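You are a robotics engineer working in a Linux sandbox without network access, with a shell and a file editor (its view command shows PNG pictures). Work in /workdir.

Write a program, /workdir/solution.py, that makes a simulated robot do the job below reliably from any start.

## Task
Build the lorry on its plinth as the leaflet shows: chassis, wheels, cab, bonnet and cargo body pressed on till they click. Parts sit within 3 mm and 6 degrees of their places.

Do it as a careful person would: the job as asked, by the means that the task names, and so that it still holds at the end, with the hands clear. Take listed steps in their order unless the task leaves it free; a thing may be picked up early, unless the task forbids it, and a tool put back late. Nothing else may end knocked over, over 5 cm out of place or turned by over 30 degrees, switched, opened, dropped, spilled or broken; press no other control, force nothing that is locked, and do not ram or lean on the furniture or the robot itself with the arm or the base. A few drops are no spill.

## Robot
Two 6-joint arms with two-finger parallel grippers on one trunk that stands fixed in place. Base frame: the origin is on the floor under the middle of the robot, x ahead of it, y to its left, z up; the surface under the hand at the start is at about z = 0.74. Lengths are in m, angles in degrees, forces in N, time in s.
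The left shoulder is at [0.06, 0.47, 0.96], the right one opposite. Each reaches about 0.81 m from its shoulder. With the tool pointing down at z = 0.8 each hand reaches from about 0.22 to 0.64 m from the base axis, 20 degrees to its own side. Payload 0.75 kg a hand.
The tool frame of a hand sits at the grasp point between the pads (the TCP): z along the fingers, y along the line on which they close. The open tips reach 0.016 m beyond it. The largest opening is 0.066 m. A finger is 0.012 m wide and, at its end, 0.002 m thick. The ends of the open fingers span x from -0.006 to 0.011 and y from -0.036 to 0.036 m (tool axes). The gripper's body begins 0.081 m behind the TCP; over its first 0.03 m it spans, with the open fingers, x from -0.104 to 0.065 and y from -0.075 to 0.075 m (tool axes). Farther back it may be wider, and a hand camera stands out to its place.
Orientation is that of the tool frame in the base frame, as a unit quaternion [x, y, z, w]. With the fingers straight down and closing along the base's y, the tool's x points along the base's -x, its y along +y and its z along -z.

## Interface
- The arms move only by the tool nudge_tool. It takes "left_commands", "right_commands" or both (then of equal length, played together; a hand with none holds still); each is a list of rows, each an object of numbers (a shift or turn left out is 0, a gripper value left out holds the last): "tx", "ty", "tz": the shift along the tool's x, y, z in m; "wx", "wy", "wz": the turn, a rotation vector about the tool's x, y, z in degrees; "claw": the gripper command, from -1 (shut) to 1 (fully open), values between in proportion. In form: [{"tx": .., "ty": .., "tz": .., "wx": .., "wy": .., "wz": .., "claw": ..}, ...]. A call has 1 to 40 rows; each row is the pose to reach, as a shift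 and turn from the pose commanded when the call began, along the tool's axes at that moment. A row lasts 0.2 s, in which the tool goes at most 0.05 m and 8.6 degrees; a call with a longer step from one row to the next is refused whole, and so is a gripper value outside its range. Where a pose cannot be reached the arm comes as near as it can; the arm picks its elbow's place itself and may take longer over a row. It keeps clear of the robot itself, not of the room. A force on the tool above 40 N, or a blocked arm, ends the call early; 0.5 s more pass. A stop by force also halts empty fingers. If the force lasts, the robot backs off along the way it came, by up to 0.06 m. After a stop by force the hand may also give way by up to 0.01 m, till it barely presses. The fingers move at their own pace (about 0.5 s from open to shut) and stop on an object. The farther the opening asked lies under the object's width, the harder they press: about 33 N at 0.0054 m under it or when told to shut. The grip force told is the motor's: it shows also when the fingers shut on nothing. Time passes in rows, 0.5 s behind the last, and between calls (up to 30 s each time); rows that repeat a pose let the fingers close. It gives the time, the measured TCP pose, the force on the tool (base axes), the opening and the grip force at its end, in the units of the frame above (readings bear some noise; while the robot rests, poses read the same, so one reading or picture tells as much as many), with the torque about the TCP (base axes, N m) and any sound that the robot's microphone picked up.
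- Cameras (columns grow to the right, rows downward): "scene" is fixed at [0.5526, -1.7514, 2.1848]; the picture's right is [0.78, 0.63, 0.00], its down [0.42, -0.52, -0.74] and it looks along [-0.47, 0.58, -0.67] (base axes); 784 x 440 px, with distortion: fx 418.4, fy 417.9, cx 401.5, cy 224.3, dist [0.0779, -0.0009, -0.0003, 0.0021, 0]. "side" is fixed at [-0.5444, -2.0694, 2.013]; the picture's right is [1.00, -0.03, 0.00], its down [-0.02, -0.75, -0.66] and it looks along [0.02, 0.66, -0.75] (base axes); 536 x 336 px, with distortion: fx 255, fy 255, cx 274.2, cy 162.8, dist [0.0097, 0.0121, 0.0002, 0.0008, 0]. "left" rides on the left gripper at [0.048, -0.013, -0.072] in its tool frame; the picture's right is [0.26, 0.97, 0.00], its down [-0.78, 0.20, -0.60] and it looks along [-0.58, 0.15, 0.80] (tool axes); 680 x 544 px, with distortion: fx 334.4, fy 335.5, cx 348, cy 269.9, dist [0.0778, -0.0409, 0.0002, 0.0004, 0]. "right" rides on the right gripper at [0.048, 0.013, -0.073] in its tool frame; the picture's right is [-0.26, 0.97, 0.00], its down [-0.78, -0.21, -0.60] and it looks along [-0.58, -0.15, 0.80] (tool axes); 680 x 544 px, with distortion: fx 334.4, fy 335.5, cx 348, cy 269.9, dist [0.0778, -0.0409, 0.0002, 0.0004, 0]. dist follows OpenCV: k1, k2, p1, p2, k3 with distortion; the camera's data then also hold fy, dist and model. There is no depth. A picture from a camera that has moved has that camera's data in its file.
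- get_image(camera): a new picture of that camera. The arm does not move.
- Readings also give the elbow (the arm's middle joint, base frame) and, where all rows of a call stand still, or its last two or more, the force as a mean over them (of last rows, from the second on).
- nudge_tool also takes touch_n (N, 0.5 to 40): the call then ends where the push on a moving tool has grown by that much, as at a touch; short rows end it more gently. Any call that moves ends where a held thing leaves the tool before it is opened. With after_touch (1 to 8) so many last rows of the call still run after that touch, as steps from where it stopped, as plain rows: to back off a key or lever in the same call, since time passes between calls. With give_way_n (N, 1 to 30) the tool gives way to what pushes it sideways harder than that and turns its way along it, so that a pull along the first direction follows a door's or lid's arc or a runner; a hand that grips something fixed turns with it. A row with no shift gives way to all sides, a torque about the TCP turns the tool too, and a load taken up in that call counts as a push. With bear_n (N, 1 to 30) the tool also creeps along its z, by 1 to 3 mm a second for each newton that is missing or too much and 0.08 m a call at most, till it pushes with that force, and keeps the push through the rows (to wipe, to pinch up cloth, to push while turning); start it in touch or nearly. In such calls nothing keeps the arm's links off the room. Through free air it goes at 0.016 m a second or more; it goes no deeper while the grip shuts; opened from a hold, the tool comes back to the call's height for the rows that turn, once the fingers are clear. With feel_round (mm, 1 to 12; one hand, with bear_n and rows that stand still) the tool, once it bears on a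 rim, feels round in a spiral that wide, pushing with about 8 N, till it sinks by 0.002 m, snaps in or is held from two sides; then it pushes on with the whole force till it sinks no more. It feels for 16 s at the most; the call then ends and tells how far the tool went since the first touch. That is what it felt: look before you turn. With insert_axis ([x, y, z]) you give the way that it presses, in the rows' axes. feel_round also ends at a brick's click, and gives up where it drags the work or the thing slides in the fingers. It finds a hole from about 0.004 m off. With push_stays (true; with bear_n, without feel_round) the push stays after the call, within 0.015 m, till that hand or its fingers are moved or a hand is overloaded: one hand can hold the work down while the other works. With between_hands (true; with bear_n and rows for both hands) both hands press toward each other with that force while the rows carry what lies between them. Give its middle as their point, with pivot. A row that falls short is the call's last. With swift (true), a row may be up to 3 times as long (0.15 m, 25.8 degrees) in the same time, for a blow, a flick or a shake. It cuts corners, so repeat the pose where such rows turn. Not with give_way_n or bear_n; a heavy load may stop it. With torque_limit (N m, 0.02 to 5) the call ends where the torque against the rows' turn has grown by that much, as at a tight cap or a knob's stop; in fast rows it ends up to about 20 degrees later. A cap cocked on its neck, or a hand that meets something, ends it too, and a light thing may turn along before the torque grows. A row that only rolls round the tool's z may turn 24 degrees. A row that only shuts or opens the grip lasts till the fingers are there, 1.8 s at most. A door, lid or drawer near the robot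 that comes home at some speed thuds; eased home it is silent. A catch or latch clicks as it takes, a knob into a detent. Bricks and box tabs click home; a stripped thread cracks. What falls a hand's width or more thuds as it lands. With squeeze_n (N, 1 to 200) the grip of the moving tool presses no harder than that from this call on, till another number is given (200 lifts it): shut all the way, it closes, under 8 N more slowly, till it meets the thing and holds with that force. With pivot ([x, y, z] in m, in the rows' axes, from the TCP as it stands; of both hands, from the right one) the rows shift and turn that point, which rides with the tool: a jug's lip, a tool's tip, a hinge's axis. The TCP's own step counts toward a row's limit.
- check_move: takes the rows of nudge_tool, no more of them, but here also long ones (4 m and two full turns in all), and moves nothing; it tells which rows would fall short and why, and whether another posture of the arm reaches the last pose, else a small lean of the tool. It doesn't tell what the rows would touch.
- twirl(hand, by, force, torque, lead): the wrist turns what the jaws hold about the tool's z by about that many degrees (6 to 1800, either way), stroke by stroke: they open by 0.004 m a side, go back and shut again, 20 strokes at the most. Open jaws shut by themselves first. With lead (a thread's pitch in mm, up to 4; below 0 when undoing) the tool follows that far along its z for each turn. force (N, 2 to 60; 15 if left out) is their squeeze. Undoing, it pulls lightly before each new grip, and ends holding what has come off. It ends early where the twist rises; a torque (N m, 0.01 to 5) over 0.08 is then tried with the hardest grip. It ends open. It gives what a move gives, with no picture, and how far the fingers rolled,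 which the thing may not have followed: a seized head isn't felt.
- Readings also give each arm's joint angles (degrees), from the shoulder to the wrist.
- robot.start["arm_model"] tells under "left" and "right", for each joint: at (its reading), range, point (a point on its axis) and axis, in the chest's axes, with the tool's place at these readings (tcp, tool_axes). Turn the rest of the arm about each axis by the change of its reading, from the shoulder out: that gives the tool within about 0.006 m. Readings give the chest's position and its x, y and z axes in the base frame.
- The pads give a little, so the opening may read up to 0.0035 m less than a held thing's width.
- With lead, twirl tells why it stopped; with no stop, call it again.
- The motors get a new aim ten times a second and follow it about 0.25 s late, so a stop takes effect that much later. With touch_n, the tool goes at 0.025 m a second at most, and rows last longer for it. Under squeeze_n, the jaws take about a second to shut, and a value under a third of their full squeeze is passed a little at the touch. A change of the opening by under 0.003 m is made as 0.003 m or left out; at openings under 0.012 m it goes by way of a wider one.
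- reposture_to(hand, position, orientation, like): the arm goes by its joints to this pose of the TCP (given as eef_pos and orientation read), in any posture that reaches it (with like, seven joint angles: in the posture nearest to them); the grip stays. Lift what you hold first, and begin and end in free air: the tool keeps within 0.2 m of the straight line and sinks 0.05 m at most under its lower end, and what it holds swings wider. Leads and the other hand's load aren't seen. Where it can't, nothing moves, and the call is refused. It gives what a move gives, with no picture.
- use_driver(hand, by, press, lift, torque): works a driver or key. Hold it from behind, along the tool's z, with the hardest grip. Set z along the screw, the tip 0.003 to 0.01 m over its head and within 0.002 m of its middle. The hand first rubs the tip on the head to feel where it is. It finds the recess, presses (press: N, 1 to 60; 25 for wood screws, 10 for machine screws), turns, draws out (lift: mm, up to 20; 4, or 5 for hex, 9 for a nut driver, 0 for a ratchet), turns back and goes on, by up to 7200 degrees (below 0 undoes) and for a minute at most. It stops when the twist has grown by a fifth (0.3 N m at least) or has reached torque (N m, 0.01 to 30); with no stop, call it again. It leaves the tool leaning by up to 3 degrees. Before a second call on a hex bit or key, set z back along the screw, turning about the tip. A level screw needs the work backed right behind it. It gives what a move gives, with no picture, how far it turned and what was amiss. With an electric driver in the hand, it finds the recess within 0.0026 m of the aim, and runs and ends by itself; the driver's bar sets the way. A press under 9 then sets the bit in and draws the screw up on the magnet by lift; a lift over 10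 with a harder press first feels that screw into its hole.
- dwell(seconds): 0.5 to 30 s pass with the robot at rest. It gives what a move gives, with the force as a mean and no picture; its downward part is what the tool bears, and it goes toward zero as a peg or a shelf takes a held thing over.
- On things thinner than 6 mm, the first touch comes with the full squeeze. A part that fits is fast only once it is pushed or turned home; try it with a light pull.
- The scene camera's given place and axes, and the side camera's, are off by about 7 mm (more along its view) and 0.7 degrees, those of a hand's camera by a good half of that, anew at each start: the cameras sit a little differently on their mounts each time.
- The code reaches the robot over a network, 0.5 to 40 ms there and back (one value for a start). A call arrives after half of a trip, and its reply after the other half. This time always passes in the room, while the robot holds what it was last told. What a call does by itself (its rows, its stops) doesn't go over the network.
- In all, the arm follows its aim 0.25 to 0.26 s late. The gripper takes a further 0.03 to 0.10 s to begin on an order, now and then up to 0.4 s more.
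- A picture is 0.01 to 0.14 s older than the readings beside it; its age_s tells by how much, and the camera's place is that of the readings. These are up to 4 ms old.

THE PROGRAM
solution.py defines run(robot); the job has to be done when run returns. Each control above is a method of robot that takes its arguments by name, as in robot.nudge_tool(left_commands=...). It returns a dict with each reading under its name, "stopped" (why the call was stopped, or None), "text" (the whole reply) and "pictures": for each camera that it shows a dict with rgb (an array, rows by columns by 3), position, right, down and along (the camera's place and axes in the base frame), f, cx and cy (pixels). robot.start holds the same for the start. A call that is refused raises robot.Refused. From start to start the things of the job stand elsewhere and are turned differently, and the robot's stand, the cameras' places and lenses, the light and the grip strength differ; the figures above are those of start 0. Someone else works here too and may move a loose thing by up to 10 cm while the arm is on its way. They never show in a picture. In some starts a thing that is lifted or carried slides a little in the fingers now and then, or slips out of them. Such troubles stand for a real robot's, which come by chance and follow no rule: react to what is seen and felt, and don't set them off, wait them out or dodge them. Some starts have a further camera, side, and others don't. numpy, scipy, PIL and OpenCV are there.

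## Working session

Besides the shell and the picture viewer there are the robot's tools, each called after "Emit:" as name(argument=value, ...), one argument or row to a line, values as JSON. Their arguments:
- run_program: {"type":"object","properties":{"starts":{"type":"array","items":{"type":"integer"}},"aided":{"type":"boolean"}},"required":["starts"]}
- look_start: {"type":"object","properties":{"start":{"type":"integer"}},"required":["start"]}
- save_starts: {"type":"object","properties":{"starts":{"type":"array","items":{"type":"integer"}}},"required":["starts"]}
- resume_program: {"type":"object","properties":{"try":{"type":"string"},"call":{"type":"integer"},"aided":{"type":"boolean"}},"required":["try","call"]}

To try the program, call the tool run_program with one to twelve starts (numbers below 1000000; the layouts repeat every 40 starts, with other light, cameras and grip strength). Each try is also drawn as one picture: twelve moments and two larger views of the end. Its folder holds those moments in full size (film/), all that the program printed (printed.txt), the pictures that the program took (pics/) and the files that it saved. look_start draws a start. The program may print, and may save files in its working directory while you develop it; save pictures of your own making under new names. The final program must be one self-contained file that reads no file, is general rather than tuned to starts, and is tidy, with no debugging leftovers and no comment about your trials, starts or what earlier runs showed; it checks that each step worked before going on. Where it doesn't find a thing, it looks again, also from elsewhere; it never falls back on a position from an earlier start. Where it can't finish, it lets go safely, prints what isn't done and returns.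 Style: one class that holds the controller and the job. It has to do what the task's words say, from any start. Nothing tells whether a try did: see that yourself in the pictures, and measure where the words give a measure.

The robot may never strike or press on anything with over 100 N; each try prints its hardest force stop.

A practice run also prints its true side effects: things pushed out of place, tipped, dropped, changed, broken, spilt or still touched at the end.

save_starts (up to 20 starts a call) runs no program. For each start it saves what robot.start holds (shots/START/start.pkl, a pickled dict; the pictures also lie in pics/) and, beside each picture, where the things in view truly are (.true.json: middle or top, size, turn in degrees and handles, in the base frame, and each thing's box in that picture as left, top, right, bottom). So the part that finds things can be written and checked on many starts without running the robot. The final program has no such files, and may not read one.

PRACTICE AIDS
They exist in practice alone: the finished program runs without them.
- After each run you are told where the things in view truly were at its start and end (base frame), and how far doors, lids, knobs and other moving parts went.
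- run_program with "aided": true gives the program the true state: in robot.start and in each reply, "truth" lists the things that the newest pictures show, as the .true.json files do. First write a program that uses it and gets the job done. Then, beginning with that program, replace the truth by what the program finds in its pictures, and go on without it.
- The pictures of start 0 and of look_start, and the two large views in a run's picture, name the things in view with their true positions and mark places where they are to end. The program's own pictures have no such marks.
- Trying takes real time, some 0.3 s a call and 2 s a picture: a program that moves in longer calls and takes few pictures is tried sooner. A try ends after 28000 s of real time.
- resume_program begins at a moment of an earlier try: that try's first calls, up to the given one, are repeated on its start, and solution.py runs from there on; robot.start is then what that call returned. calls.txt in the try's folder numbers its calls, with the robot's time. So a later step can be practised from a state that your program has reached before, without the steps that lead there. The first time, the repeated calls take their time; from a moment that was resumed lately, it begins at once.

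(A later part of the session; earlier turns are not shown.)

```bash
cd /workdir; cat src/b_parts.py src/d_arm.py
```

```text
# ---------------------------------------------------------------- the kit (millimetres; x to the lorry's rear, z up)

# Log brightness and two log colour ratios of each paint, and how much light and shade spread them.
PALETTE = dict(
    mat=(4.5, -0.33, -0.02, 0.45, 0.07, 0.08), wood=(5.1, 0.10, -0.31, 0.35, 0.06, 0.08),
    slate=(4.8, -0.04, 0.03, 0.4, 0.06, 0.07), brass=(4.2, 0.21, -1.05, 0.6, 0.12, 0.35),
    steel=(5.1, -0.02, -0.05, 0.6, 0.08, 0.1), black=(4.25, -0.045, 0.0, 0.45, 0.07, 0.08),
    hole=(3.5, -0.08, -0.06, 0.45, 0.15, 0.25), tan=(4.95, 0.16, -0.51, 0.45, 0.07, 0.1),
    floor=(4.35, 0.21, -0.56, 0.45, 0.07, 0.12), glass=(4.8, -0.2, 0.13, 0.45, 0.07, 0.12),
    red=(4.6, 0.83, -0.5, 0.45, 0.2, 0.16), grey=(5.0, -0.07, 0.02, 0.4, 0.06, 0.07),
    iron=(4.55, -0.08, 0.01, 0.45, 0.07, 0.08), leather=(4.3, 0.37, -0.46, 0.45, 0.1, 0.12),
    olive=(4.35, -0.085, -0.42, 0.45, 0.06, 0.12), blue=(4.5, -0.47, 0.68, 0.5, 0.12, 0.16),
    cream=(5.35, 0.02, -0.14, 0.35, 0.06, 0.08), amber=(4.85, 0.42, -0.73, 0.45, 0.2, 0.28),
    stand=(4.45, 0.16, -0.52, 0.5, 0.08, 0.13), tyre=(3.95, -0.02, -0.01, 0.45, 0.07, 0.08),
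    grille=(4.0, -0.05, -0.18, 0.55, 0.14, 0.2), finger=(3.8, 0.0, -0.02, 0.5, 0.07, 0.09))
PAINTS = list(PALETTE)
TONES, SPREADS = np.array(list(PALETTE.values()), np.float32).reshape(-1, 2, 3).transpose(1, 0, 2)


def span(half, middle=0.0):
    return middle - half, middle + half


def peg(at, radius, low, high, paint):
    return [rod('z', at, radius, low, high - 1.5, paint), rod('z', at, radius, high - 1.5, high, paint, radius - 0.8)]


def hole(at, radius, level):
    return rod('z', at, radius, level - 0.02, level + 0.02, 'hole')


def bevelled(a, b, top, bottom=0.01):
    """The outline of a rectangle with its upper and lower corners cut."""
    return [(a[0] + bottom, b[0]), (a[1] - bottom, b[0]), (a[1], b[0] + bottom), (a[1], b[1] - top),
            (a[1] - top, b[1]), (a[0] + top, b[1]), (a[0], b[1] - top), (a[0], b[0] + bottom)]


def mat_solids(side):
    """A parts mat with its wheel cradles and, on the right, the slotted holders."""
    solids = [prism('z', bevelled(span(165), span(165), 4.7, 4.7), 0, 8, 'mat')]
    for offset in (-1, 1):
        solids += [box(span(21, x), span(1.9, 128.2 * side + 11.7 * offset), (8, 25.4), 'stand') for x in CRADLES]
        solids += [box(span(2.8, x + 5.8 * offset), span(30, -18), (8, 16.7), 'stand') for x in HOLDERS if side < 0]
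    return solids


def furniture_solids():
    """From the left mat's middle: the table, the leaflet and the shirt at its back, and the wall at its side."""
    leaflet = prism('y', [(215, 0), (400, 0), (400, 275), (350, 275)], -1100, 325, 'cream')
    return ([box((-205, 450), (-1100, 325), (-30, 0), 'wood')], [leaflet, box((192, 400), (-50, 200), (0, 85), 'cream')],
            [box((-700, 450), (325, 600), (0, 900), 'cream')])


def kit_solids():
    kit = {}
    kit['plinth'] = [box(span(155), span(72), (0, 11.7), 'slate')]
    for x, radius in ((-34.8, 4.7), (40.4, 3.3)):
        kit['plinth'] += [rod('z', (x, 0), 10.7, 11.7, 16.3, 'brass', 8), rod('z', (x, 0), 7.9, 16.3, 48, 'brass')]
        kit['plinth'] += peg((x, 0), radius, 48, 57, 'steel')
    kit['chassis'] = [box((-138.4, 144), span(19.9), (14.2, 24), 'black'),
                      box((-144, -138.4), span(43.7), (14.8, 22.8), 'black'), hole((-33, 0), 5.2, 24), hole((42, 0), 3.7, 24)]
    for x in (-98.1, 87.4):
        kit['chassis'] += [prism('y', bevelled(span(7, x), span(7, 7.6), 3.5, 3.5), -30.3, 30.3, 'black'),
                           rod('y', (x, 7.6), 3.3, -44.2, 44.2, 'steel')]
    for x, y, radius in ((-130.3, 12, 2.8), (-130.3, -12, 2.8), (-106.2, 0, 3.3), (-82.1, 0, 2.3), (-47.9, 0, 3.3),
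                         (-11.9, 0, 2.3), (13.1, 12, 2.8), (13.1, -12, 2.8), (62.1, 0, 3.3), (122.2, 0, 2.3)):
        kit['chassis'].append(rod('z', (x, y), radius, 24, 32, 'black', radius - 0.4))
    kit['wheel'] = [rod('z', (0, 0), 25.9, -6.6, 6.6, 'tyre'), rod('z', (0, 0), 15.2, 9, 9.15, 'tan'), hole((0, 0), 4, -9.1)]
    kit['wheel'] += mirrored([rod('z', (0, 0), 25.9, 6.6, 9.1, 'tyre', 23)], 'z')
    kit['radiator'] = [prism('x', bevelled(span(22), (0, 44.2), 6.1), -6.1, 6.1, 'tan'), rod('z', (0, 0), 2.9, 44, 46.8, 'steel'),
                       box(span(6.12), span(18), (6.6, 37.3), 'grille')]
    kit['engine'] = [box(span(21.9), span(12.9), (0, 24.1), 'iron'), box((-20.1, 7.8), span(9), (24.1, 30.3), 'red'),
                     rod('z', (15.3, 0), 6, 24.1, 35, 'black')]
    kit['cab'] = [box(span(29.9), span(45.9), (0, 8.8), 'tan'), box((-20.9, 26.6), span(43.1), (1, 8.9), 'floor'),
                  box((-30, -20.9), span(46), (0.1, 43.9), 'tan'), box((26.6, 30), span(46), (0.1, 72), 'tan'),
                  box((-27.7, -23.3), span(42.3), (43, 43.92), 'floor'), box((26.58, 30.02), span(22), (50.1, 64.1), 'black'),
                  hole((-18.8, 0), 3.4, 8.9), hole((17, 0), 2.5, 8.9), rod('z', (-11.8, -20.9), 2.4, 8.9, 18, 'black')]
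    kit['cab'] += mirrored([box(span(29), (43.1, 46.05), (0.1, 35.9), 'tan'), box((18.3, 29.9), (38.1, 45.9), (0.1, 71.9), 'tan'),
                            rod('z', (23.6, 40.1), 2.4, 71.9, 79, 'tan'), rod('z', (11.8, 14.8), 2, 8.9, 17.5, 'floor'),
                            rod('z', (11.8, 26.8), 2, 8.9, 17.5, 'floor')])
    kit['bonnet'] = [prism('x', bevelled(span(23.4), (43.7, 50), 6.2), -28.3, 35.3, 'tan')]
    kit['bonnet'] += mirrored([box((-28.3, 35.3), (20.4, 23.4), (0, 43.7), 'tan'), box((-28.2, 35.2), (17, 20.4), (6, 43.7), 'tan'),
                               rod('x', (40, 27.7), 5.2, -21.9, -15, 'black', 3), rod('x', (40, 27.7), 5, -22.2, -21.9, 'steel')])
    for (x0, z0), (x1, z1) in (((-35, 12.2), (-23, 22.2)), ((-23, 22.2), (19.1, 22.2)), ((19.1, 22.2), (35.2, 7.1))):
        kit['bonnet'] += mirrored([prism('y', [(x0, z0), (x1, z1), (x1, z1 - 2.5), (x0, z0 - 2.5)], 23.4, 52.1, 'black')])
    kit['steering'] = [rod('z', (0, 0), 7.45, 0, 3, 'black'), rod('z', (0, 0), 7.45, 3, 5, 'black', 4.9),
                       rod('z', (0, 0), 4.9, 5, 33.5, 'black'), rod('z', (0, 0), 4, 33.5, 36.1, 'black')]
    rim = rod('y', (9.65, 37), 1.9, 0, 0, 'black')[0]
    kit['steering'] += [(rim @ turn(Z, angle), rim @ turn(Z, angle + 22.5), 'black') for angle in np.arange(0, 360, 22.5)]
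    kit['seat'] = [box(span(12), span(12.7), (0, 9.7), 'black'), prism('y', bevelled(span(12), (9.7, 15.5), 2), -13, 13, 'leather'),
                   prism('y', bevelled((5.1, 12), (13, 44), 1.9), -12.2, 12.2, 'leather')]
    kit['windscreen'] = [box(span(2), span(42), (0, 38), 'tan')] + mirrored([box(span(2.02), (1.7, 37.9), (15, 35.1), 'glass')])
    kit['roof'] = [prism('x', [(-46, 0), (46, 0), (46, 8.2), (42.3, 11.6), (15.1, 13.6), (-15.1, 13.6), (-42.3, 11.6), (-46, 8.2)],
                         -29, 29, 'cream')] + [box((-28.2, -22.2), span(2.9, y), (12.6, 16), 'amber') for y in (-13, 0, 13)]
    kit['tank'] = [box(span(8.6), span(18.9), (0, 10), 'black'), prism('y', bevelled(span(9.9), (9.4, 31), 3.7, 3.7), -28, 28, 'grey')]
    kit['tank'] += mirrored([prism('y', bevelled(span(10.1), (9.2, 31.2), 3.8, 3.8), 15.5, 18.6, 'black')])
    kit['cargo'] = [box(span(60), span(49.9), (12.3, 15.9), 'olive'), box((-60.01, -56.1), span(50.01), (12.3, 48), 'olive'),
                    box(span(48), span(20), (0, 12.3), 'olive')] + peg((20, 0), 3.4, 15.9, 29.2, 'steel')
    kit['cargo'] += mirrored([box(span(59.9), (46.4, 50), (12.3, 40.1), 'olive'), box((49, 51.9), (42.2, 46.4), (15.9, 40), 'olive'),
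                              box((56.7, 59.8), (42.2, 46.4), (15.9, 40), 'olive')] + peg((-35, 22), 3.6, 15.9, 26.1, 'olive'))
    kit['drum'] = [rod('z', (0, 0), 14.2, 0, 42.4, 'blue'), hole((0, 0), 4, 0)]
    kit['tailgate'] = [box(span(2), span(46), (0, 26), 'olive')] + mirrored([box(span(2.02), (27.9, 38.2), (17.4, 23.4), 'red')])
    return kit


CRADLES, HOLDERS = (-118.1, -28), (98.3, 140.3)
ROUND = ('wheel', 'steering', 'drum')
REVERSIBLE = ('radiator', 'windscreen', 'tank', 'tailgate')
# The steps that end with a click, each with the point on its part where a fingertip can press it home.
CLICKS = {0: (3, 0, 24), 7: (0, 0, 8.9), 8: (3, 0, 50), 15: (0, 0, 15.9), **dict.fromkeys((1, 2, 3, 4), (0, 0, 9.1))}

# The leaflet's steps: part, its place on the plinth, its turn about x there, and the depth to which it engages.
STEPS = [('chassis', (-1.7, 0, 33.8), 0, 9),
         ('wheel', (-99.8, 41.1, 41.4), -90, 12.2), ('wheel', (85.7, 41.1, 41.4), -90, 12.2),
         ('wheel', (-99.8, -41.1, 41.4), 90, 12.2), ('wheel', (85.7, -41.1, 41.4), 90, 12.2),
         ('radiator', (-132, 0, 57.8), 0, 8), ('engine', (-95.9, 0, 57.8), 0, 8), ('cab', (-30.7, 0, 57.8), 0, 8),
         ('bonnet', (-96.8, 0, 51.8), 0, 50), ('steering', (-42.5, -20.9, 66.7), 0, 9),
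         ('seat', (-18.9, -20.8, 66.7), 0, 9), ('seat', (-18.9, 20.8, 66.7), 0, 9), ('windscreen', (-56.2, 0, 91.8), 0, 10),
         ('roof', (-30.2, 0, 129.8), 0, 7), ('tank', (11.4, 0, 57.8), 0, 8), ('cargo', (85.4, 0, 57.8), 0, 8),
         ('drum', (50.4, 22, 73.7), 0, 10), ('drum', (50.4, -22, 73.7), 0, 10), ('wheel', (105.4, 0, 82.8), 0, 13),
         ('tailgate', (139.7, 0, 73.7), 0, 24)]
CARRIERS = [-1] + [0] * 8 + [7] * 5 + [0] * 2 + [15] * 4
ON_RIGHT_MAT = (3, 4, 12, 13, 15, 16, 17, 18, 19)
FINDING_ORDER = (1, 2, 3, 4, 12, 19, 0, 7, 8, 15, 13, 18, 16, 17, 14, 6, 5, 10, 11, 9)
# The steps whose parts come in a cradle or holder: the place on the mat and the turn about x.
STANDS = {1: ((-118.1, 128.2, 34), -90), 2: ((-28, 128.2, 34), -90), 3: ((-118.1, -128.2, 34), 90),
          4: ((-28, -128.2, 34), 90), 12: ((140.3, -18, 8), 0), 19: ((98.3, -18, 8), 0)}

# Where each part can be pinched: the point between the fingertips, the closing axis, the width and a cost.
PINCHES = dict(
    chassis=[((x, 0, 18), Y, 39.8, abs(x + 4) / 20) for x in (-24, -4, 16)],
    wheel=[((0, 0, z), Y, 51.8, z / 4) for z in (0, 2)],
    radiator=[((0, 0, 30), X, 12.2, 0), ((0, 0, 28), Y, 44, 0.3)],
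    engine=[((0, 0, 15), Y, 25.8, 0), ((0, 0, 15), X, 43.8, 0.3)],
    cab=[((0, 0, 35), X, 60, 0), ((-25.5, 0, 34), X, 9.1, 0.6), ((28.3, 0, 62), X, 3.4, 1.5),
         ((0, 32, 34), X, 60, 2), ((0, -32, 34), X, 60, 2)]
    + [((x, y, z), Y, 3, 1.5) for x, z in ((-2, 28), (8, 30)) for y in (-44.5, 44.5)],
    bonnet=[((4, 0, 35), Y, 46.8, 0)],
    steering=[((0, 0, 35.5), Y, 23.2, 0), ((0, 0, 20), Y, 9.8, 1)],
    seat=[((7.5, 0, 38), Y, 24.4, 0), ((5.5, 0, 39), Y, 24.4, 0.4), ((0, 0, 9), Y, 26, 0.5), ((8.5, 0, 33), X, 6.9, 0.5), ((0, 0, 7), X, 24, 0.5)],
    windscreen=[((0, y, 29), X, 4, abs(y) / 40) for y in (-24, 0, 24)],
    roof=[((0, y, 6.5), X, 58, abs(y) / 30) for y in (-20, 0, 20)],
    tank=[((x, 0, 21), Y, 56, abs(x) / 10) for x in (-3, 0, 3)] + [((0, 0, 21), X, 19.8, 0)],
    cargo=[((-58, y, 37), X, 3.9, 0.2 + abs(y) / 40) for y in (-20, 0, 20)]
    + [((x, y, 29), Y, 3.6, abs(x) / 40) for x in (-25, 0, 25) for y in (-48.2, 48.2)],
    drum=[((0, 0, 30), Y, 28.4, 0), ((0, 0, 21), Y, 28.4, 0.3)],
    tailgate=[((0, y, 19), X, 4, abs(y) / 40) for y in (-20, 0, 20)])


# ---------------------------------------------------------------- the arm (side 1 is the left one; degrees)

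TABLE = 0.74
UPPER_ARM, FOREARM, HAND, CRANK = 0.30594, 0.3, 0.1997, 11.31
JOINT_LOW, JOINT_HIGH = np.array([-100, -95, 22, -140, 9, -170]), np.array([120, 68, 165, 140, 122, 170])
JOINT_ZERO = np.array([0, 0.09, -0.11, 0, 0.04, -0.06])
FULL_OPENING = 0.066
PINCH_POINT = np.array([0.0036, 0, 0.012])
TIP_CORNERS = np.array([[x, y, 0.0157] for x in (-0.0014, 0.0086) for y in (-0.002, 0.002)])
# How far each joint gives under load, in degrees per N m.
COMPLIANCE = np.array([0.39, 0.145, 0.18, 0.8, 0.32, 4.5])
# The share of its aim's lead that a joint makes up in one call while it sticks.
CREEPING = np.array([0.045, 0.025, 0.08, 0.06, 0.06, 0.06])


def about(axis, degrees):
    """Turns about a unit axis by any array of angles."""
    K, angles = np.cross(np.eye(3), axis), np.radians(degrees)[..., None, None]
    return np.eye(3) + np.sin(angles) * K + (1 - np.cos(angles)) * (K @ K)


def forward(side, q):
    """The tool pose for one or many sets of joint angles, with each joint's axis and a point on it."""
    q = np.asarray(q, float)
    waist = about(Z, -side * q[..., 0])
    fore = waist @ about(Y, q[..., 1] + q[..., 2])
    rolled = fore @ about(Z, -side * q[..., 3])
    tool = np.tile(np.eye(4), q.shape[:-1] + (1, 1))
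    tool[..., :3, :3] = rolled @ about(Y, q[..., 4]) @ about(Z, -side * q[..., 5])
    shoulder = np.zeros(q.shape[:-1] + (3,)) + [0.06, 0.47 * side, 0.96]
    elbow = shoulder + (waist @ about(Y, q[..., 1] + CRANK))[..., 2] * UPPER_ARM
    wrist = elbow + fore[..., 2] * FOREARM
    tool[..., :3, 3] = wrist + tool[..., :3, 2] * HAND
    axes = [-side * waist[..., 2], waist[..., 1], waist[..., 1], -side * fore[..., 2], rolled[..., 1], -side * tool[..., :3, 2]]
    return Record(tool=tool, axes=np.stack(axes, -2), points=np.stack([shoulder, shoulder, elbow, wrist, wrist, wrist], -2))


def joints_for(side, T):
    """Joint angles for one or many tool poses; out of reach, the elbow comes out straight."""
    wrist = T[..., :3, 3] - T[..., :3, 2] * HAND - [0.06, 0.47 * side, 0.96]
    cosine = ((wrist ** 2).sum(-1) - UPPER_ARM ** 2 - FOREARM ** 2) / (2 * UPPER_ARM * FOREARM)
    bend = np.arccos(np.clip(cosine, -1, 1))
    waist = np.degrees(np.arctan2(wrist[..., 1], wrist[..., 0]))
    lift = np.degrees(np.arctan2(np.hypot(wrist[..., 0], wrist[..., 1]), wrist[..., 2])
                      - np.arctan2(FOREARM * np.sin(bend), UPPER_ARM + FOREARM * np.cos(bend)))
    M = np.swapaxes(about(Z, waist) @ about(Y, lift + np.degrees(bend)), -1, -2) @ T[..., :3, :3]
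    roll, pitch, spin = np.degrees([np.arctan2(M[..., 1, 2], M[..., 0, 2]), np.arccos(np.clip(M[..., 2, 2], -1, 1)),
                                    np.arctan2(M[..., 2, 1], -M[..., 2, 0])])
    return np.stack([-side * waist, lift - CRANK, np.degrees(bend) + CRANK, -side * roll, pitch, -side * spin], -1)


def point_rates(side, q, point):
    """How far a point in the tool's axes moves, and how far the tool turns, for a degree of each joint."""
    chain = forward(side, q)
    return np.radians(np.c_[np.cross(chain.axes, apply(chain.tool, point) - chain.points), chain.axes].T)


def fused(side, T, angles):
    """The joint angles that best fit a rounded tool pose and rounded joint readings."""
    q = joints_for(side, T)
    rates = point_rates(side, q, np.zeros(3)) * np.repeat([1000, 50], 3)[:, None]
    return q + np.linalg.solve(rates.T @ rates + np.eye(6), np.clip(angles - q, -0.3, 0.3))


def joint_room(q):
    return np.minimum(q - JOINT_LOW, JOINT_HIGH - q).min(-1)


def gravity_load(side, q):
    """The weight of the arm as a torque on each joint, per unit of the tool's reach."""
    chain = forward(side, q)
    masses = np.stack([chain.points[..., 2, :], chain.points[..., 3, :], chain.tool[..., :3, 3]], -2)
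    carried = np.array([[0, 0, 0], [1.5, 1.2, 0.6], [0, 1.2, 0.6], [0, 0, 3], [0, 0, 3], [0, 0, 0]])
    levers = carried @ masses - carried.sum(1)[:, None] * chain.points
    return (np.cross(levers, -Z) * chain.axes).sum(-1)


def give(side, q, force, point):
    """How far the joints give when a point in the tool's axes pushes with a force."""
    chain = forward(side, q)
    levers = (chain.tool @ np.r_[point, 1])[..., None, :3] - chain.points
    return (np.cross(levers, force) * chain.axes).sum(-1) * COMPLIANCE


def downward_turns():
    """Tool orientations of all spins that lean by up to 50 degrees from straight down."""
    leans = [turn(Z, heading) @ turn(Y, 180 - lean) for lean in range(0, 51, 10) for heading in range(0, 360, 20 if lean else 360)]
    return (np.array(leans)[:, None] @ about(Z, np.arange(0, 360, 22.5))).reshape(-1, 3, 3)


def opening_for(width, play):
    return float(np.clip(width + 2 * play, 0.013, FULL_OPENING))


def camera_mount(side):
    u, _, v = np.linalg.svd(np.array([[0.257 * side, 0.9665, 0], [-0.775, 0.206 * side, -0.597], [-0.577, 0.153 * side, 0.802]]).T)
    return pose((0.0477, -0.0125 * side, -0.0725), u @ v)


def finger_solids():
    """One finger, with y counted outward from its tip's inner face."""
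    cuts = [((-1.4, 8.6), (-0.1, 1.9), 15.7), ((-19.1, 17.9), (5, 23.3), -32), ((-26, 24.5), (6.5, 26), -41),
            ((-27, 27.5), (7, 26.5), -48), ((-24, 23), (7.5, 26.5), -55), ((-24, 23), (7.5, 26.5), -78)]
    rings = [box(x, y, (z, z), 'finger')[0] for x, y, z in cuts]
    return [(a, b, 'finger') for a, b in zip(rings, rings[1:])]


def hand_solids():
    """Rail, motor, housing, camera and wrist."""
    return [box((-27, 25), span(78), (-101, -77), 'finger'), box((-40, 20), span(22), (-135, -101), 'finger'),
            box((-112, -40), span(23), (-138, -95), 'finger'), box((36, 68), span(26), (-93, -77), 'finger'),
            box((50, 68), span(26), (-77, -62), 'finger'), box(span(38), span(38), (-215, -135), 'finger')]


def skin(solids, spacing):
    """Points all over the faces of four-sided solids, in metres."""
    points = []
    for a, b, _ in solids:
        sizes = [max(np.linalg.norm(r[j] - r[0]) for r in (a, b)) for j in (1, 3)] + [np.linalg.norm(b[0] - a[0])]
        grid = np.stack(np.meshgrid(*[np.linspace(0, 1, int(size / spacing) + 2) for size in sizes]), -1).reshape(-1, 3)
        u, v, w = grid[(grid % 1 == 0).any(1)].T[..., None]
        low, high = (r[0] + u * (r[1] - r[0]) + v * (r[3] - r[0]) for r in (a, b))
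        points.append(low + w * (high - low))
    points = np.vstack(points) / 1000
    return points[cKDTree(points).indices]


def clearance(items, poses, points, radii, limit):
    """For balls that take each of many poses, the least gap to the (shape, pose) items, up to limit."""
    least, count = np.full(len(poses), limit), -(-len(points) // 40)
    picks = np.resize(np.arange(len(points)), (count, min(40, len(points))))
    points, radii = points[picks], np.broadcast_to(radii, len(points))[picks]
    middles = (points.min(1) + points.max(1)) / 2
    reaches = (np.linalg.norm(points - middles[:, None], axis=2) + radii).max(1)[:, None] + limit
    for form, T in items:
        relative = inverse(T) @ poses
        local = middles @ np.swapaxes(relative[:, :3, :3], 1, 2) + relative[:, None, :3, 3]
        k, group = np.nonzero(((local + reaches > form.low) & (local - reaches < form.high)).all(2) & (least[:, None] > -0.01))
        if not len(k):
            continue
        local = (points[group] @ np.swapaxes(relative[k, :3, :3], 1, 2) + relative[k, None, :3, 3]).reshape(-1, 3)
        k, radius = np.repeat(k, picks.shape[1]), radii[group].ravel()
        near = ((local > form.low - limit - radii.max()) & (local < form.high + limit + radii.max())).all(1)
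        k, radius, local = k[near], radius[near], local[near]
        for planes, low, high in zip(form.planes, form.lows, form.highs) if len(k) else ():
            near = ((local > low - limit - radius.max()) & (local < high + limit + radius.max())).all(1)
            np.minimum.at(least, k[near], (local[near] @ planes[:, :3].T - planes[:, 3]).max(1) - radius[near])
    return least


def sights_along(along, distance):
    """Ways to look at a point, each a direction, a distance and a cost, that come near the one that is wanted."""
    along = unit(along)
    leaning = [turn(axis, lean) @ along for axis in (X, Y, X + Y, X - Y) for lean in (-30, -15, 15, 30)]
    return [(direction, distance * scale, (1 - direction @ along) * 2500 + abs(scale - 1) * 300)
            for direction in leaning + [along] for scale in (1, 0.8, 1.25, 1.6)]
```

View /workdir/start0/pics/000_scene.png

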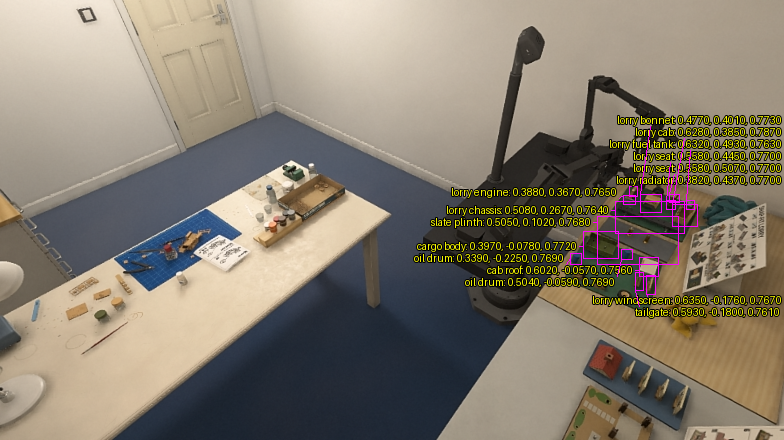

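```bash
cd /workdir; cat dev/harness.py dev/t_job.py dev/sm.sh dev/lg.sh dev/ov.py dev/snap.py; cat dev/dry.py; ls runs/024_start7 runs/024_start7/film; cat shots/0/pics/*.true.json | head -c 1500
```

```text
import pickle, time, traceback
np.set_printoptions(precision=1, suppress=True, linewidth=200)
LIMIT = 7
SUBSETS = {}
KNOWN = {0: [0.338, 0.436, 0.99, 0.289, -0.012, 1.015], 1: [0.318, 0.361, 1.042, 0.399, -0.593, 0.937], 2: [0.353, 0.457, 0.99, 0.287, 0.037, 0.95], 3: [0.296, 0.422, 1.044, 0.287, 0.032, 0.95], 4: [0.394, 0.38, 1.005, 0.287, -0.046, 1.061], 5: [0.332, 0.351, 1.034, 0.286, 0.044, 0.95], 6: [0.334, 0.299, 1.028, 0.354, -0.01, 0.984], 7: [0.36, 0.453, 1.079, 0.409, -0.558, 0.938], 8: [0.32, 0.417, 1.03, 0.403, -0.581, 0.94], 9: [0.319, 0.448, 1.01, 0.286, 0.045, 0.95], 10: [0.321, 0.36, 1.007, 0.289, 0.017, 0.951], 11: [0.359, 0.295, 1.022, 0.353, 0.004, 0.98], 12: [0.413, 0.41, 0.996, 0.406, -0.571, 0.941], 13: [0.381, 0.439, 1.038, 0.402, -0.585, 0.938], 14: [0.348, 0.454, 1.045, 0.401, -0.587, 0.937], 15: [0.458, 0.386, 0.984, 0.353, -0.032, 1.03], 16: [0.423, 0.389, 0.981, 0.396, -0.604, 0.987], 17: [0.381, 0.377, 1.025, 0.29, 0.007, 1.007], 18: [0.35, 0.328, 0.981, 0.29, -0.006, 1.003], 19: [0.35, 0.416, 1.077, 0.29, 0.005, 1.04], 20: [0.378, 0.359, 0.998, 0.29, -0.006, 1.056], 21: [0.348, 0.363, 1.007, 0.29, -0.016, 1.019], 22: [0.355, 0.449, 0.997, 0.287, 0.032, 0.95], 23: [0.371, 0.443, 0.976, 0.399, -0.594, 0.938], 24: [0.345, 0.346, 0.999, 0.396, -0.605, 0.975], 25: [0.371, 0.443, 0.989, 0.29, 0.001, 0.999], 26: [0.393, 0.433, 1.038, 0.399, -0.592, 0.938], 27: [0.442, 0.385, 1.049, 0.29, 0.008, 1.037], 28: [0.396, 0.432, 1.023, 0.287, 0.035, 0.95], 29: [0.307, 0.331, 1.072, 0.289, 0.006, 0.951], 30: [0.358, 0.421, 1.019, 0.4, -0.592, 0.94], 31: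 [0.348, 0.471, 1.045, 0.289, 0.018, 0.95], 32: [0.368, 0.32, 1.018, 0.35, -0.056, 1.02], 33: [0.364, 0.316, 0.976, 0.399, -0.595, 0.981], 34: [0.334, 0.332, 1.02, 0.288, -0.028, 1.022], 35: [0.296, 0.345, 1.077, 0.394, -0.606, 0.942], 36: [0.444, 0.358, 1.024, 0.391, -0.616, 0.959], 37: [0.26, 0.4, 0.982, 0.41, -0.561, 0.962], 38: [0.401, 0.403, 1.036, 0.353, -0.028, 0.99], 39: [0.342, 0.346, 0.988, 0.29, 0.006, 1.049]}
class Logged:
    def __init__(s, robot, log): s.robot, s.log, s.start, s.Refused, s.n, s.t, s.calls, s.pictures, s.truth, s.last = robot, log, robot.start, robot.Refused, 0, 0, [], {}, {}, []
    def __getattr__(s, name):
        def call(**k):
            r = getattr(s.robot, name)(**k); s.n += 1
            if r.get('truth'): s.last = r['truth'] if isinstance(r['truth'], list) else next((v for v in r['truth'].values() if isinstance(v, list)), [])
            if name == 'get_image':
                s.pictures[k['camera']] = r['pictures'][k['camera']]
                if 'heard' in r['text']: s.log('  #%d image %s' % (s.n, r['text']))
                return r
            s.t = r.get('time', s.t)
            hands = [h for h in ('left', 'right') if h + '_commands' in k or k.get('hand') == h]
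            s.calls.append((s.n, name, k, {a: b for a, b in r.items() if a not in ('pictures', 'truth')}))
            if name == 'dwell' and 'heard' not in r['text']: return r
            if name == 'nudge_tool' and max(len(k.get(h + '_commands', [])) for h in hands) == 1 and 'heard' not in r['text'] and not r['stopped']: return r
            extra = [l for l in r['text'].splitlines() if not l.startswith(('time', 'left', 'right', 'chest'))]
            s.log('  #%d %s %s %s' % (s.n, name[:6], ' '.join('%s n%d %s F%s w%.1f g%.0f' % (h[0], len(k.get(h + '_commands', [])),
                  np.array([k[h + '_commands'][-1][a] * 1e3 for a in ('tx', 'ty', 'tz')]) if h + '_commands' in k else '', np.array(r[h + '_force']), r[h + '_gripper_width'] * 1e3, r[h + '_grip_force']) for h in hands),
                  {a: b for a, b in k.items() if a not in ('left_commands', 'right_commands', 'position', 'orientation', 'like', 'hand')} or '') + ' | '.join(extra))
            return r
        return call
class Dev(LorryBuilder):
    def __init__(s, robot):
        s.file = open('log.txt', 'w'); s.k = 0; s.tag = 'survey'; s.store = open('views.pkl', 'wb'); s.servo = open('servo.pkl', 'wb')
        super().__init__(Logged(robot, s.write))
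    def skips(s, index):
        p = np.r_[s.robot.start['left_eef_pos'], s.robot.start['right_eef_pos']]; k = min(KNOWN, key=lambda k: np.abs(p - KNOWN[k]).max())
        return index not in SUBSETS.get(k, range(20))
    def write(s, text): s.file.write(text + '\n'); s.file.flush()
    def note(s, text, v=None):
        s.write('%5.0f %s: %s %s' % (s.robot.t, s.tag, text, '' if v is None else '%s %s' % (v[:3] * 1e3, np.degrees(v[3:]))))
        if text.startswith(('before', 'crept', 'result')) and s.robot.last:
            out = []
            for b in (s.parts[int(s.tag.split()[0])], s.plinth):
                c = [x for x in s.robot.last if 'centre' in x and b.kind[:4].replace('tank', 'fuel') in x['name'].replace('cab roof', 'roof').replace('cab', 'cab ')]
                if c:
                    x = min(c, key=lambda x: np.linalg.norm(x['centre'] - s.middle(b))); out.append(((s.middle(b) - x['centre']) * 1e3, x.get('tilt')))
            if len(out) == 2: s.write('        truth: est-true rel. plinth %s tilt %s (plinth %s)' % (out[0][0] - out[1][0], out[0][1], out[1][0]))
    def setback(s, e):
        s.setbacks = getattr(s, 'setbacks', 0) + 1
        s.note('SETBACK %r' % e); s.write(''.join(traceback.format_tb(e.__traceback__)[-4:]) if type(e) is not RuntimeError else '    at ' + '>'.join(f.name for f in traceback.extract_tb(e.__traceback__)))
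        if s.setbacks >= LIMIT: raise SystemError('too many setbacks')
    def judge(s, body, fits, margin):
        super().judge(body, fits, margin)
        s.note('judge %s found %s sure %s at %s up %s | ' % (body.kind, body.found, body.sure, s.middle(body) * 1e3, np.round(body.T[2, :3] * 10)) + ' '.join('%.0f(c%.0f s%.2f n%d)' % (f.rating, f.colours, f.score, f.seen) for f in fits))
    def shove(s, slab, goal):
        s.note('shove ' + slab.kind, gap(slab.T, goal)); super().shove(slab, goal); s.note('shoved', gap(goal, slab.T))
    def snapshot(s):
        return dict(bodies=[(b.kind, b.T.copy(), b.found, None if b.parent is None else getattr(b.parent, 'name', None) or [x is b.parent for x in s.bodies].index(True)) for b in s.bodies],
                    cal=[a.calibration.copy() for a in s.arms], reply={k: v for k, v in s.reply.items() if k != 'pictures'}, cov=np.float32(s.covariance.diagonal()))
    def trace(s, left, aside, load, keenness, stuck): s.traced.append((left * 1e3, np.linalg.norm(aside) * 1e3, load, keenness, stuck, *aside * 1e3))
    def creep(s, *a):
        s.traced = []
        try: super().creep(*a)
        finally:
            t = np.array(s.traced); pickle.dump((s.tag, s.robot.n, t), s.servo); s.servo.flush(); e = max(1, len(t) // 14)
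            s.write('  creep e%.0f n%d (left/aside/press) ' % (a[-1] * 1e3, len(t)) + ' '.join('%.1f/%.1f/%.0f' % tuple(r[:3]) for r in t[::-1][::e][::-1]))
    def search(s, body, views):
        score, T = body.score, body.T; super().search(body, views); s.note('search %s from %.2f' % (body.kind, score), gap(T, body.T))
    def look(s, arms):
        views = super().look(arms)
        for view in views:
            s.k += 1; view.k = s.k; pic = dict(s.robot.pictures[view.arm.name]); pic['rgb'] = s.robot.n
            pickle.dump((view.arm.name, pic, s.snapshot(), s.tag), s.store); s.store.flush()
        return views
    def observe(s, arms, *a, **k):
        tools, held, plinth = [s.tool(arm) for arm in arms], arms[0].held, s.plinth.T; T = held and held.T
        views = super().observe(arms, *a, **k)
        for view in views:
            items, owners = s.scene(view); im = np.ascontiguousarray((255 * np.clip(view.rgb / 255, 0, 1) ** 0.75).astype(np.uint8)[..., ::-1])
            e = outline(view, items, [i for i, o in enumerate(owners) if o is not None], 4.0)
            for (u, v), i in zip(e.uv, e.item): im[int(v + .5), int(u + .5)] = (0, 255, 255) if owners[i] is held else (255, 0, 255)
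            cv2.putText(im, '%d %s' % (view.k, s.tag), (5, 535), 0, 0.7, (0, 255, 0), 2); cv2.imwrite('ov%03d.jpg' % view.k, im, [1, 85])
        mm = np.array([1e3] * 3 + [57.3] * 3)
        s.write('  look %s tool %s plinth %s ' % ([v.k for v in views], gap(tools[0], s.tool(arms[0]))[:3] * 1e3, (gap(plinth, s.plinth.T) * mm)[[0, 1, 5]])
                + ('hand %s ' % (gap(T @ inverse(T), held.T @ inverse(T)) * mm) if held else '') + ' '.join('%s:%.2f/%d' % (b.kind[:4], b.score, b.seen) for b in s.bodies if b.found and b.seen > 40 and (not b.fitted or b.score < 0.45)))
        return views
    def finish(s):
        pickle.dump(s.robot.calls, open('calls.pkl', 'wb'))
def run(robot):
    b = Dev(robot)
    try:
        b.build()
    except Exception:
        b.write(traceback.format_exc()); print(traceback.format_exc()[-300:])
    b.finish()
#!/bin/sh
# sm.sh run start : one line per step
grep -v '^  #\|^  look\|^  creep\|truth:\|^    at' /workdir/runs/$1_start$2/log.txt | grep -v 'survey: judge' | awk '
/: plan /{ if (out) print out; out=$1" "$2" "$3" "substr($5,1,1) $6 ($8=="True"?" RG":""); next}
/: before/{out=out" b"; next} /: crept/{out=out" c"; next} /: search/{out=out" S("substr($5,1,4)")"; next}
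/: result/{s=$0; sub(/.*result /,"",s); gsub(/  */," ",s); sub(/ score/,"",s); sub(/click /,"",s); out=out" OK"s; next}
/SETBACK/{s=$0; sub(/.*Error/,"",s); out=out" !!"substr(s,1,60); next}
/: judge/{out=out" J"$7; next} /: shove /{out=out" shove"; next} /: station|: shoved/{next}
{out=out" | "substr($0,1,80)} END{print out}' | cut -c1-${3:-200}
#!/bin/sh
# lg.sh run start : notes only
grep -v '^  #\|^  look' runs/$1_start$2/log.txt | grep -v 'survey: judge' | sed 's/  */ /g' | cut -c1-${3:-150}
import sys, cv2, numpy as np
# ov.py folder k1 k2 ... -> /tmp/ov.png
f=sys.argv[1]; ims=[cv2.imread(f'/workdir/runs/{f}/ov{int(k):03d}.jpg') for k in sys.argv[2:]]
while len(ims)%2 and len(ims)>1: ims.append(ims[0]*0)
cv2.imwrite('/tmp/ov.png', np.vstack([np.hstack(ims[i:i+2]) for i in range(0,len(ims),2)]))
"""offline: load a logged view (vNNN.pkl) with the state that the program had before it"""
from replay import *
_B={}
def load(folder,k):
    f=open(f'/workdir/runs/{folder}/views.pkl','rb')
    for _ in range(k): name,pic,snap,tag=pickle.load(f)
    files=sorted((p for p in glob.glob(f'/workdir/runs/{folder}/pics/*.png') if '/000_' not in p),key=lambda p:int(os.path.basename(p).split('_')[0]))
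    pic['rgb']=cv2.imread(files[k-1])[...,::-1].copy()
    class R:
        start=snap['reply']
        def dwell(s,seconds): return s.start
        def get_image(s,camera): return {'pictures':{camera:pic}}
    if 'b' not in _B: _B['b']=LorryBuilder(R())
    b=_B['b']; b.robot=R(); b.read(R.start); b.bodies=[]; b.covariance=np.eye(48)
    for a in b.arms: a.held=None
    for kind,T,found,parent in snap['bodies']:
        x=b.add_body(kind); x.T,x.found=T.copy(),found; parent=2 if parent=='plinth' else parent; x.fitted=isinstance(parent,int); x.sure=found
        x.parent=None if parent is None else b.bodies[parent] if isinstance(parent,int) else getattr(b,parent)
        if parent in('left','right'): x.parent.held=x
    b.mats,b.plinth,b.parts=b.bodies[:2],b.bodies[2] if len(b.bodies)>2 else None,b.bodies[3:]
    c=snap['cov']; c=c if len(c)==len(b.covariance) else np.insert(c,[18]*6+[36]*6,1e-6); b.covariance=np.float64(c); b.covariance=np.diag(b.covariance) if b.covariance.ndim==1 else b.covariance
    for a,c in zip(b.arms,snap['cal']): a.calibration=np.r_[c,np.zeros(24-len(c))]
    for _,T in b.furniture: T[:2,3]=b.mats[0].T[:2,3]
    arm=getattr(b,name)
    return b,arm,b.look([arm])[0],tag
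"""dry run of the job code on the kinematic fake (no vision): python3 dev/dry.py start..."""
exec(open('/workdir/dev/replay.py').read()); exec(open('/workdir/dev/harness.py').read())
from fake import Fake
os.chdir('/tmp')
for s in map(int,sys.argv[1:]):
    a=state(s); f=Fake(globals(),s); f.Refused=KeyError; f.held={}; t0=time.time()
    b=Dev(f); b.write=b.robot.log=(lambda t:None if t.startswith('  #') or any(w in t for w in(': before',': crept','  creep',': result','shoved')) else print(t[:150],flush=True))
    for k in('bodies','mats','plinth','parts','covariance','table','furniture'): setattr(b,k,getattr(a,k))
    for x,y in zip(b.arms,a.arms): x.calibration=y.calibration; b.park(x)
    for p in b.bodies: p.sure=True; p.score=0.6
    b.observe=lambda *a,**k:None; b.survey=lambda:None; b.find_parts=lambda v:None
    pick,let_go,push,creep=b.pick,b.let_go,b.push,b.creep
    def pk(body,g,l): f.held[g.arm.name]=g.width-.001; return pick(body,g,l)
    def lg(eyes,*a): f.held[eyes[0].name]=0; return let_go(eyes,*a)
    def cr(arm,T,*a): creep(arm,T,*a); b.settle(arm,T,1e-4)
    b.creep=cr; b.find_slab=lambda *a:None
    def ps(*a): b.clicks+=1
    def loc(body): body.sure=body.found=True
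    b.pick,b.let_go,b.push,b.locate=pk,lg,ps,loc; b.seated=lambda *a:True
    b.build(); print('START',s,'cpu %.0f'%(time.time()-t0),'sim %.0f'%f.t,'calls',f.calls)
runs/024_start7:
calls.pkl
calls.txt
film
film.png
log.txt
ov013.jpg
ov014.jpg
ov015.jpg
ov016.jpg
ov017.jpg
ov018.jpg
ov019.jpg
ov020.jpg
ov021.jpg
ov022.jpg
ov023.jpg
ov024.jpg
ov025.jpg
ov026.jpg
ov027.jpg
ov028.jpg
ov029.jpg
ov030.jpg
ov031.jpg
ov032.jpg
ov033.jpg
ov034.jpg
ov035.jpg
ov036.jpg
ov037.jpg
ov038.jpg
ov039.jpg
ov040.jpg
ov041.jpg
ov042.jpg
ov043.jpg
ov044.jpg
ov045.jpg
ov046.jpg
ov047.jpg
ov048.jpg
ov049.jpg
ov050.jpg
ov051.jpg
ov052.jpg
ov053.jpg
ov054.jpg
ov055.jpg
ov056.jpg
ov057.jpg
ov058.jpg
ov059.jpg
ov060.jpg
ov061.jpg
ov062.jpg
ov063.jpg
ov064.jpg
ov065.jpg
ov066.jpg
ov067.jpg
ov068.jpg
ov069.jpg
ov070.jpg
ov071.jpg
ov072.jpg
ov073.jpg
ov074.jpg
ov075.jpg
ov076.jpg
ov077.jpg
ov078.jpg
ov079.jpg
ov080.jpg
ov081.jpg
ov082.jpg
ov083.jpg
ov084.jpg
ov085.jpg
ov086.jpg
ov087.jpg
ov088.jpg
ov089.jpg
ov090.jpg
ov091.jpg
ov092.jpg
ov093.jpg
ov094.jpg
ov095.jpg
ov096.jpg
ov097.jpg
ov098.jpg
ov099.jpg
ov100.jpg
ov101.jpg
ov102.jpg
ov103.jpg
ov104.jpg
ov105.jpg
ov106.jpg
ov107.jpg
pics
printed.txt
servo.pkl
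solution.py
views.pkl

runs/024_start7/film:
00_0s.png
01_38s.png
02_72s.png
03_130s.png
04_164s.png
05_215s.png
06_270s.png
07_341s.png
08_429s.png
09_566s.png
10_704s.png
11_844s.png
{"time_s": 0.0, "things": [{"name": "slate plinth", "centre": [0.505, 0.102, 0.768], "size": [0.144, 0.31, 0.057], "yaw": -92.0, "tilt": 0, "foot_top_z": [0.74, 0.797], "box": [-12, 7, 59, 303]}, {"name": "lorry engine", "centre": [0.388, 0.367, 0.765], "size": [0.026, 0.044, 0.035], "yaw": -90.0, "tilt": 0, "foot_top_z": [0.748, 0.783], "box": [227, 97, 269, 167]}, {"name": "lorry radiator", "centre": [0.382, 0.437, 0.77], "size": [0.044, 0.012, 0.044], "yaw": -90.0, "tilt": 0, "foot_top_z": [0.748, 0.792], "box": [301, 129, 358, 171]}, {"name": "lorry seat", "centre": [0.558, 0.507, 0.77], "size": [0.026, 0.024, 0.044], "yaw": -90.0, "tilt": 0, "foot_top_z": [0.748, 0.792], "box": [343, 292, 369, 334]}, {"name": "lorry seat", "centre": [0.558, 0.445, 0.77], "size": [0.026, 0.024, 0.044], "yaw": -90.0, "tilt": 0, "foot_top_z": [0.748, 0.792], "box": [290, 282, 318, 325]}, {"name": "steering column", "centre": [0.471, 0.552, 0.759], "size": [0.023, 0.023, 0.039], "yaw": -15.0, "tilt": 0, "foot_top_z": [0.74, 0.779], "box": [408, 241, 432, 275]}, {"name": "lorry windscreen", "centre": [0.635, -0.176, 0.767], "size": [0.084, 0.004, 0.038], "yaw": -85.0, "tilt": 0, "foot_top_z": [0.748, 0.786]}, {"name": "cab roof", "centre": [0.602, -0.057, 0.756], "size": [0.092, 0.058, 0.016], "yaw": -85.0, "tilt": 0, "foot_top_z": [0.748, 0.764]}, {"name": "lorry fuel tank", "centre": [0.632, 0.493, 0.763], "size": [0.056, 0.02, 0.031], "yaw": -90.0, "tilt": 0, "foot_top_z": [0.748, 0.779], 
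```

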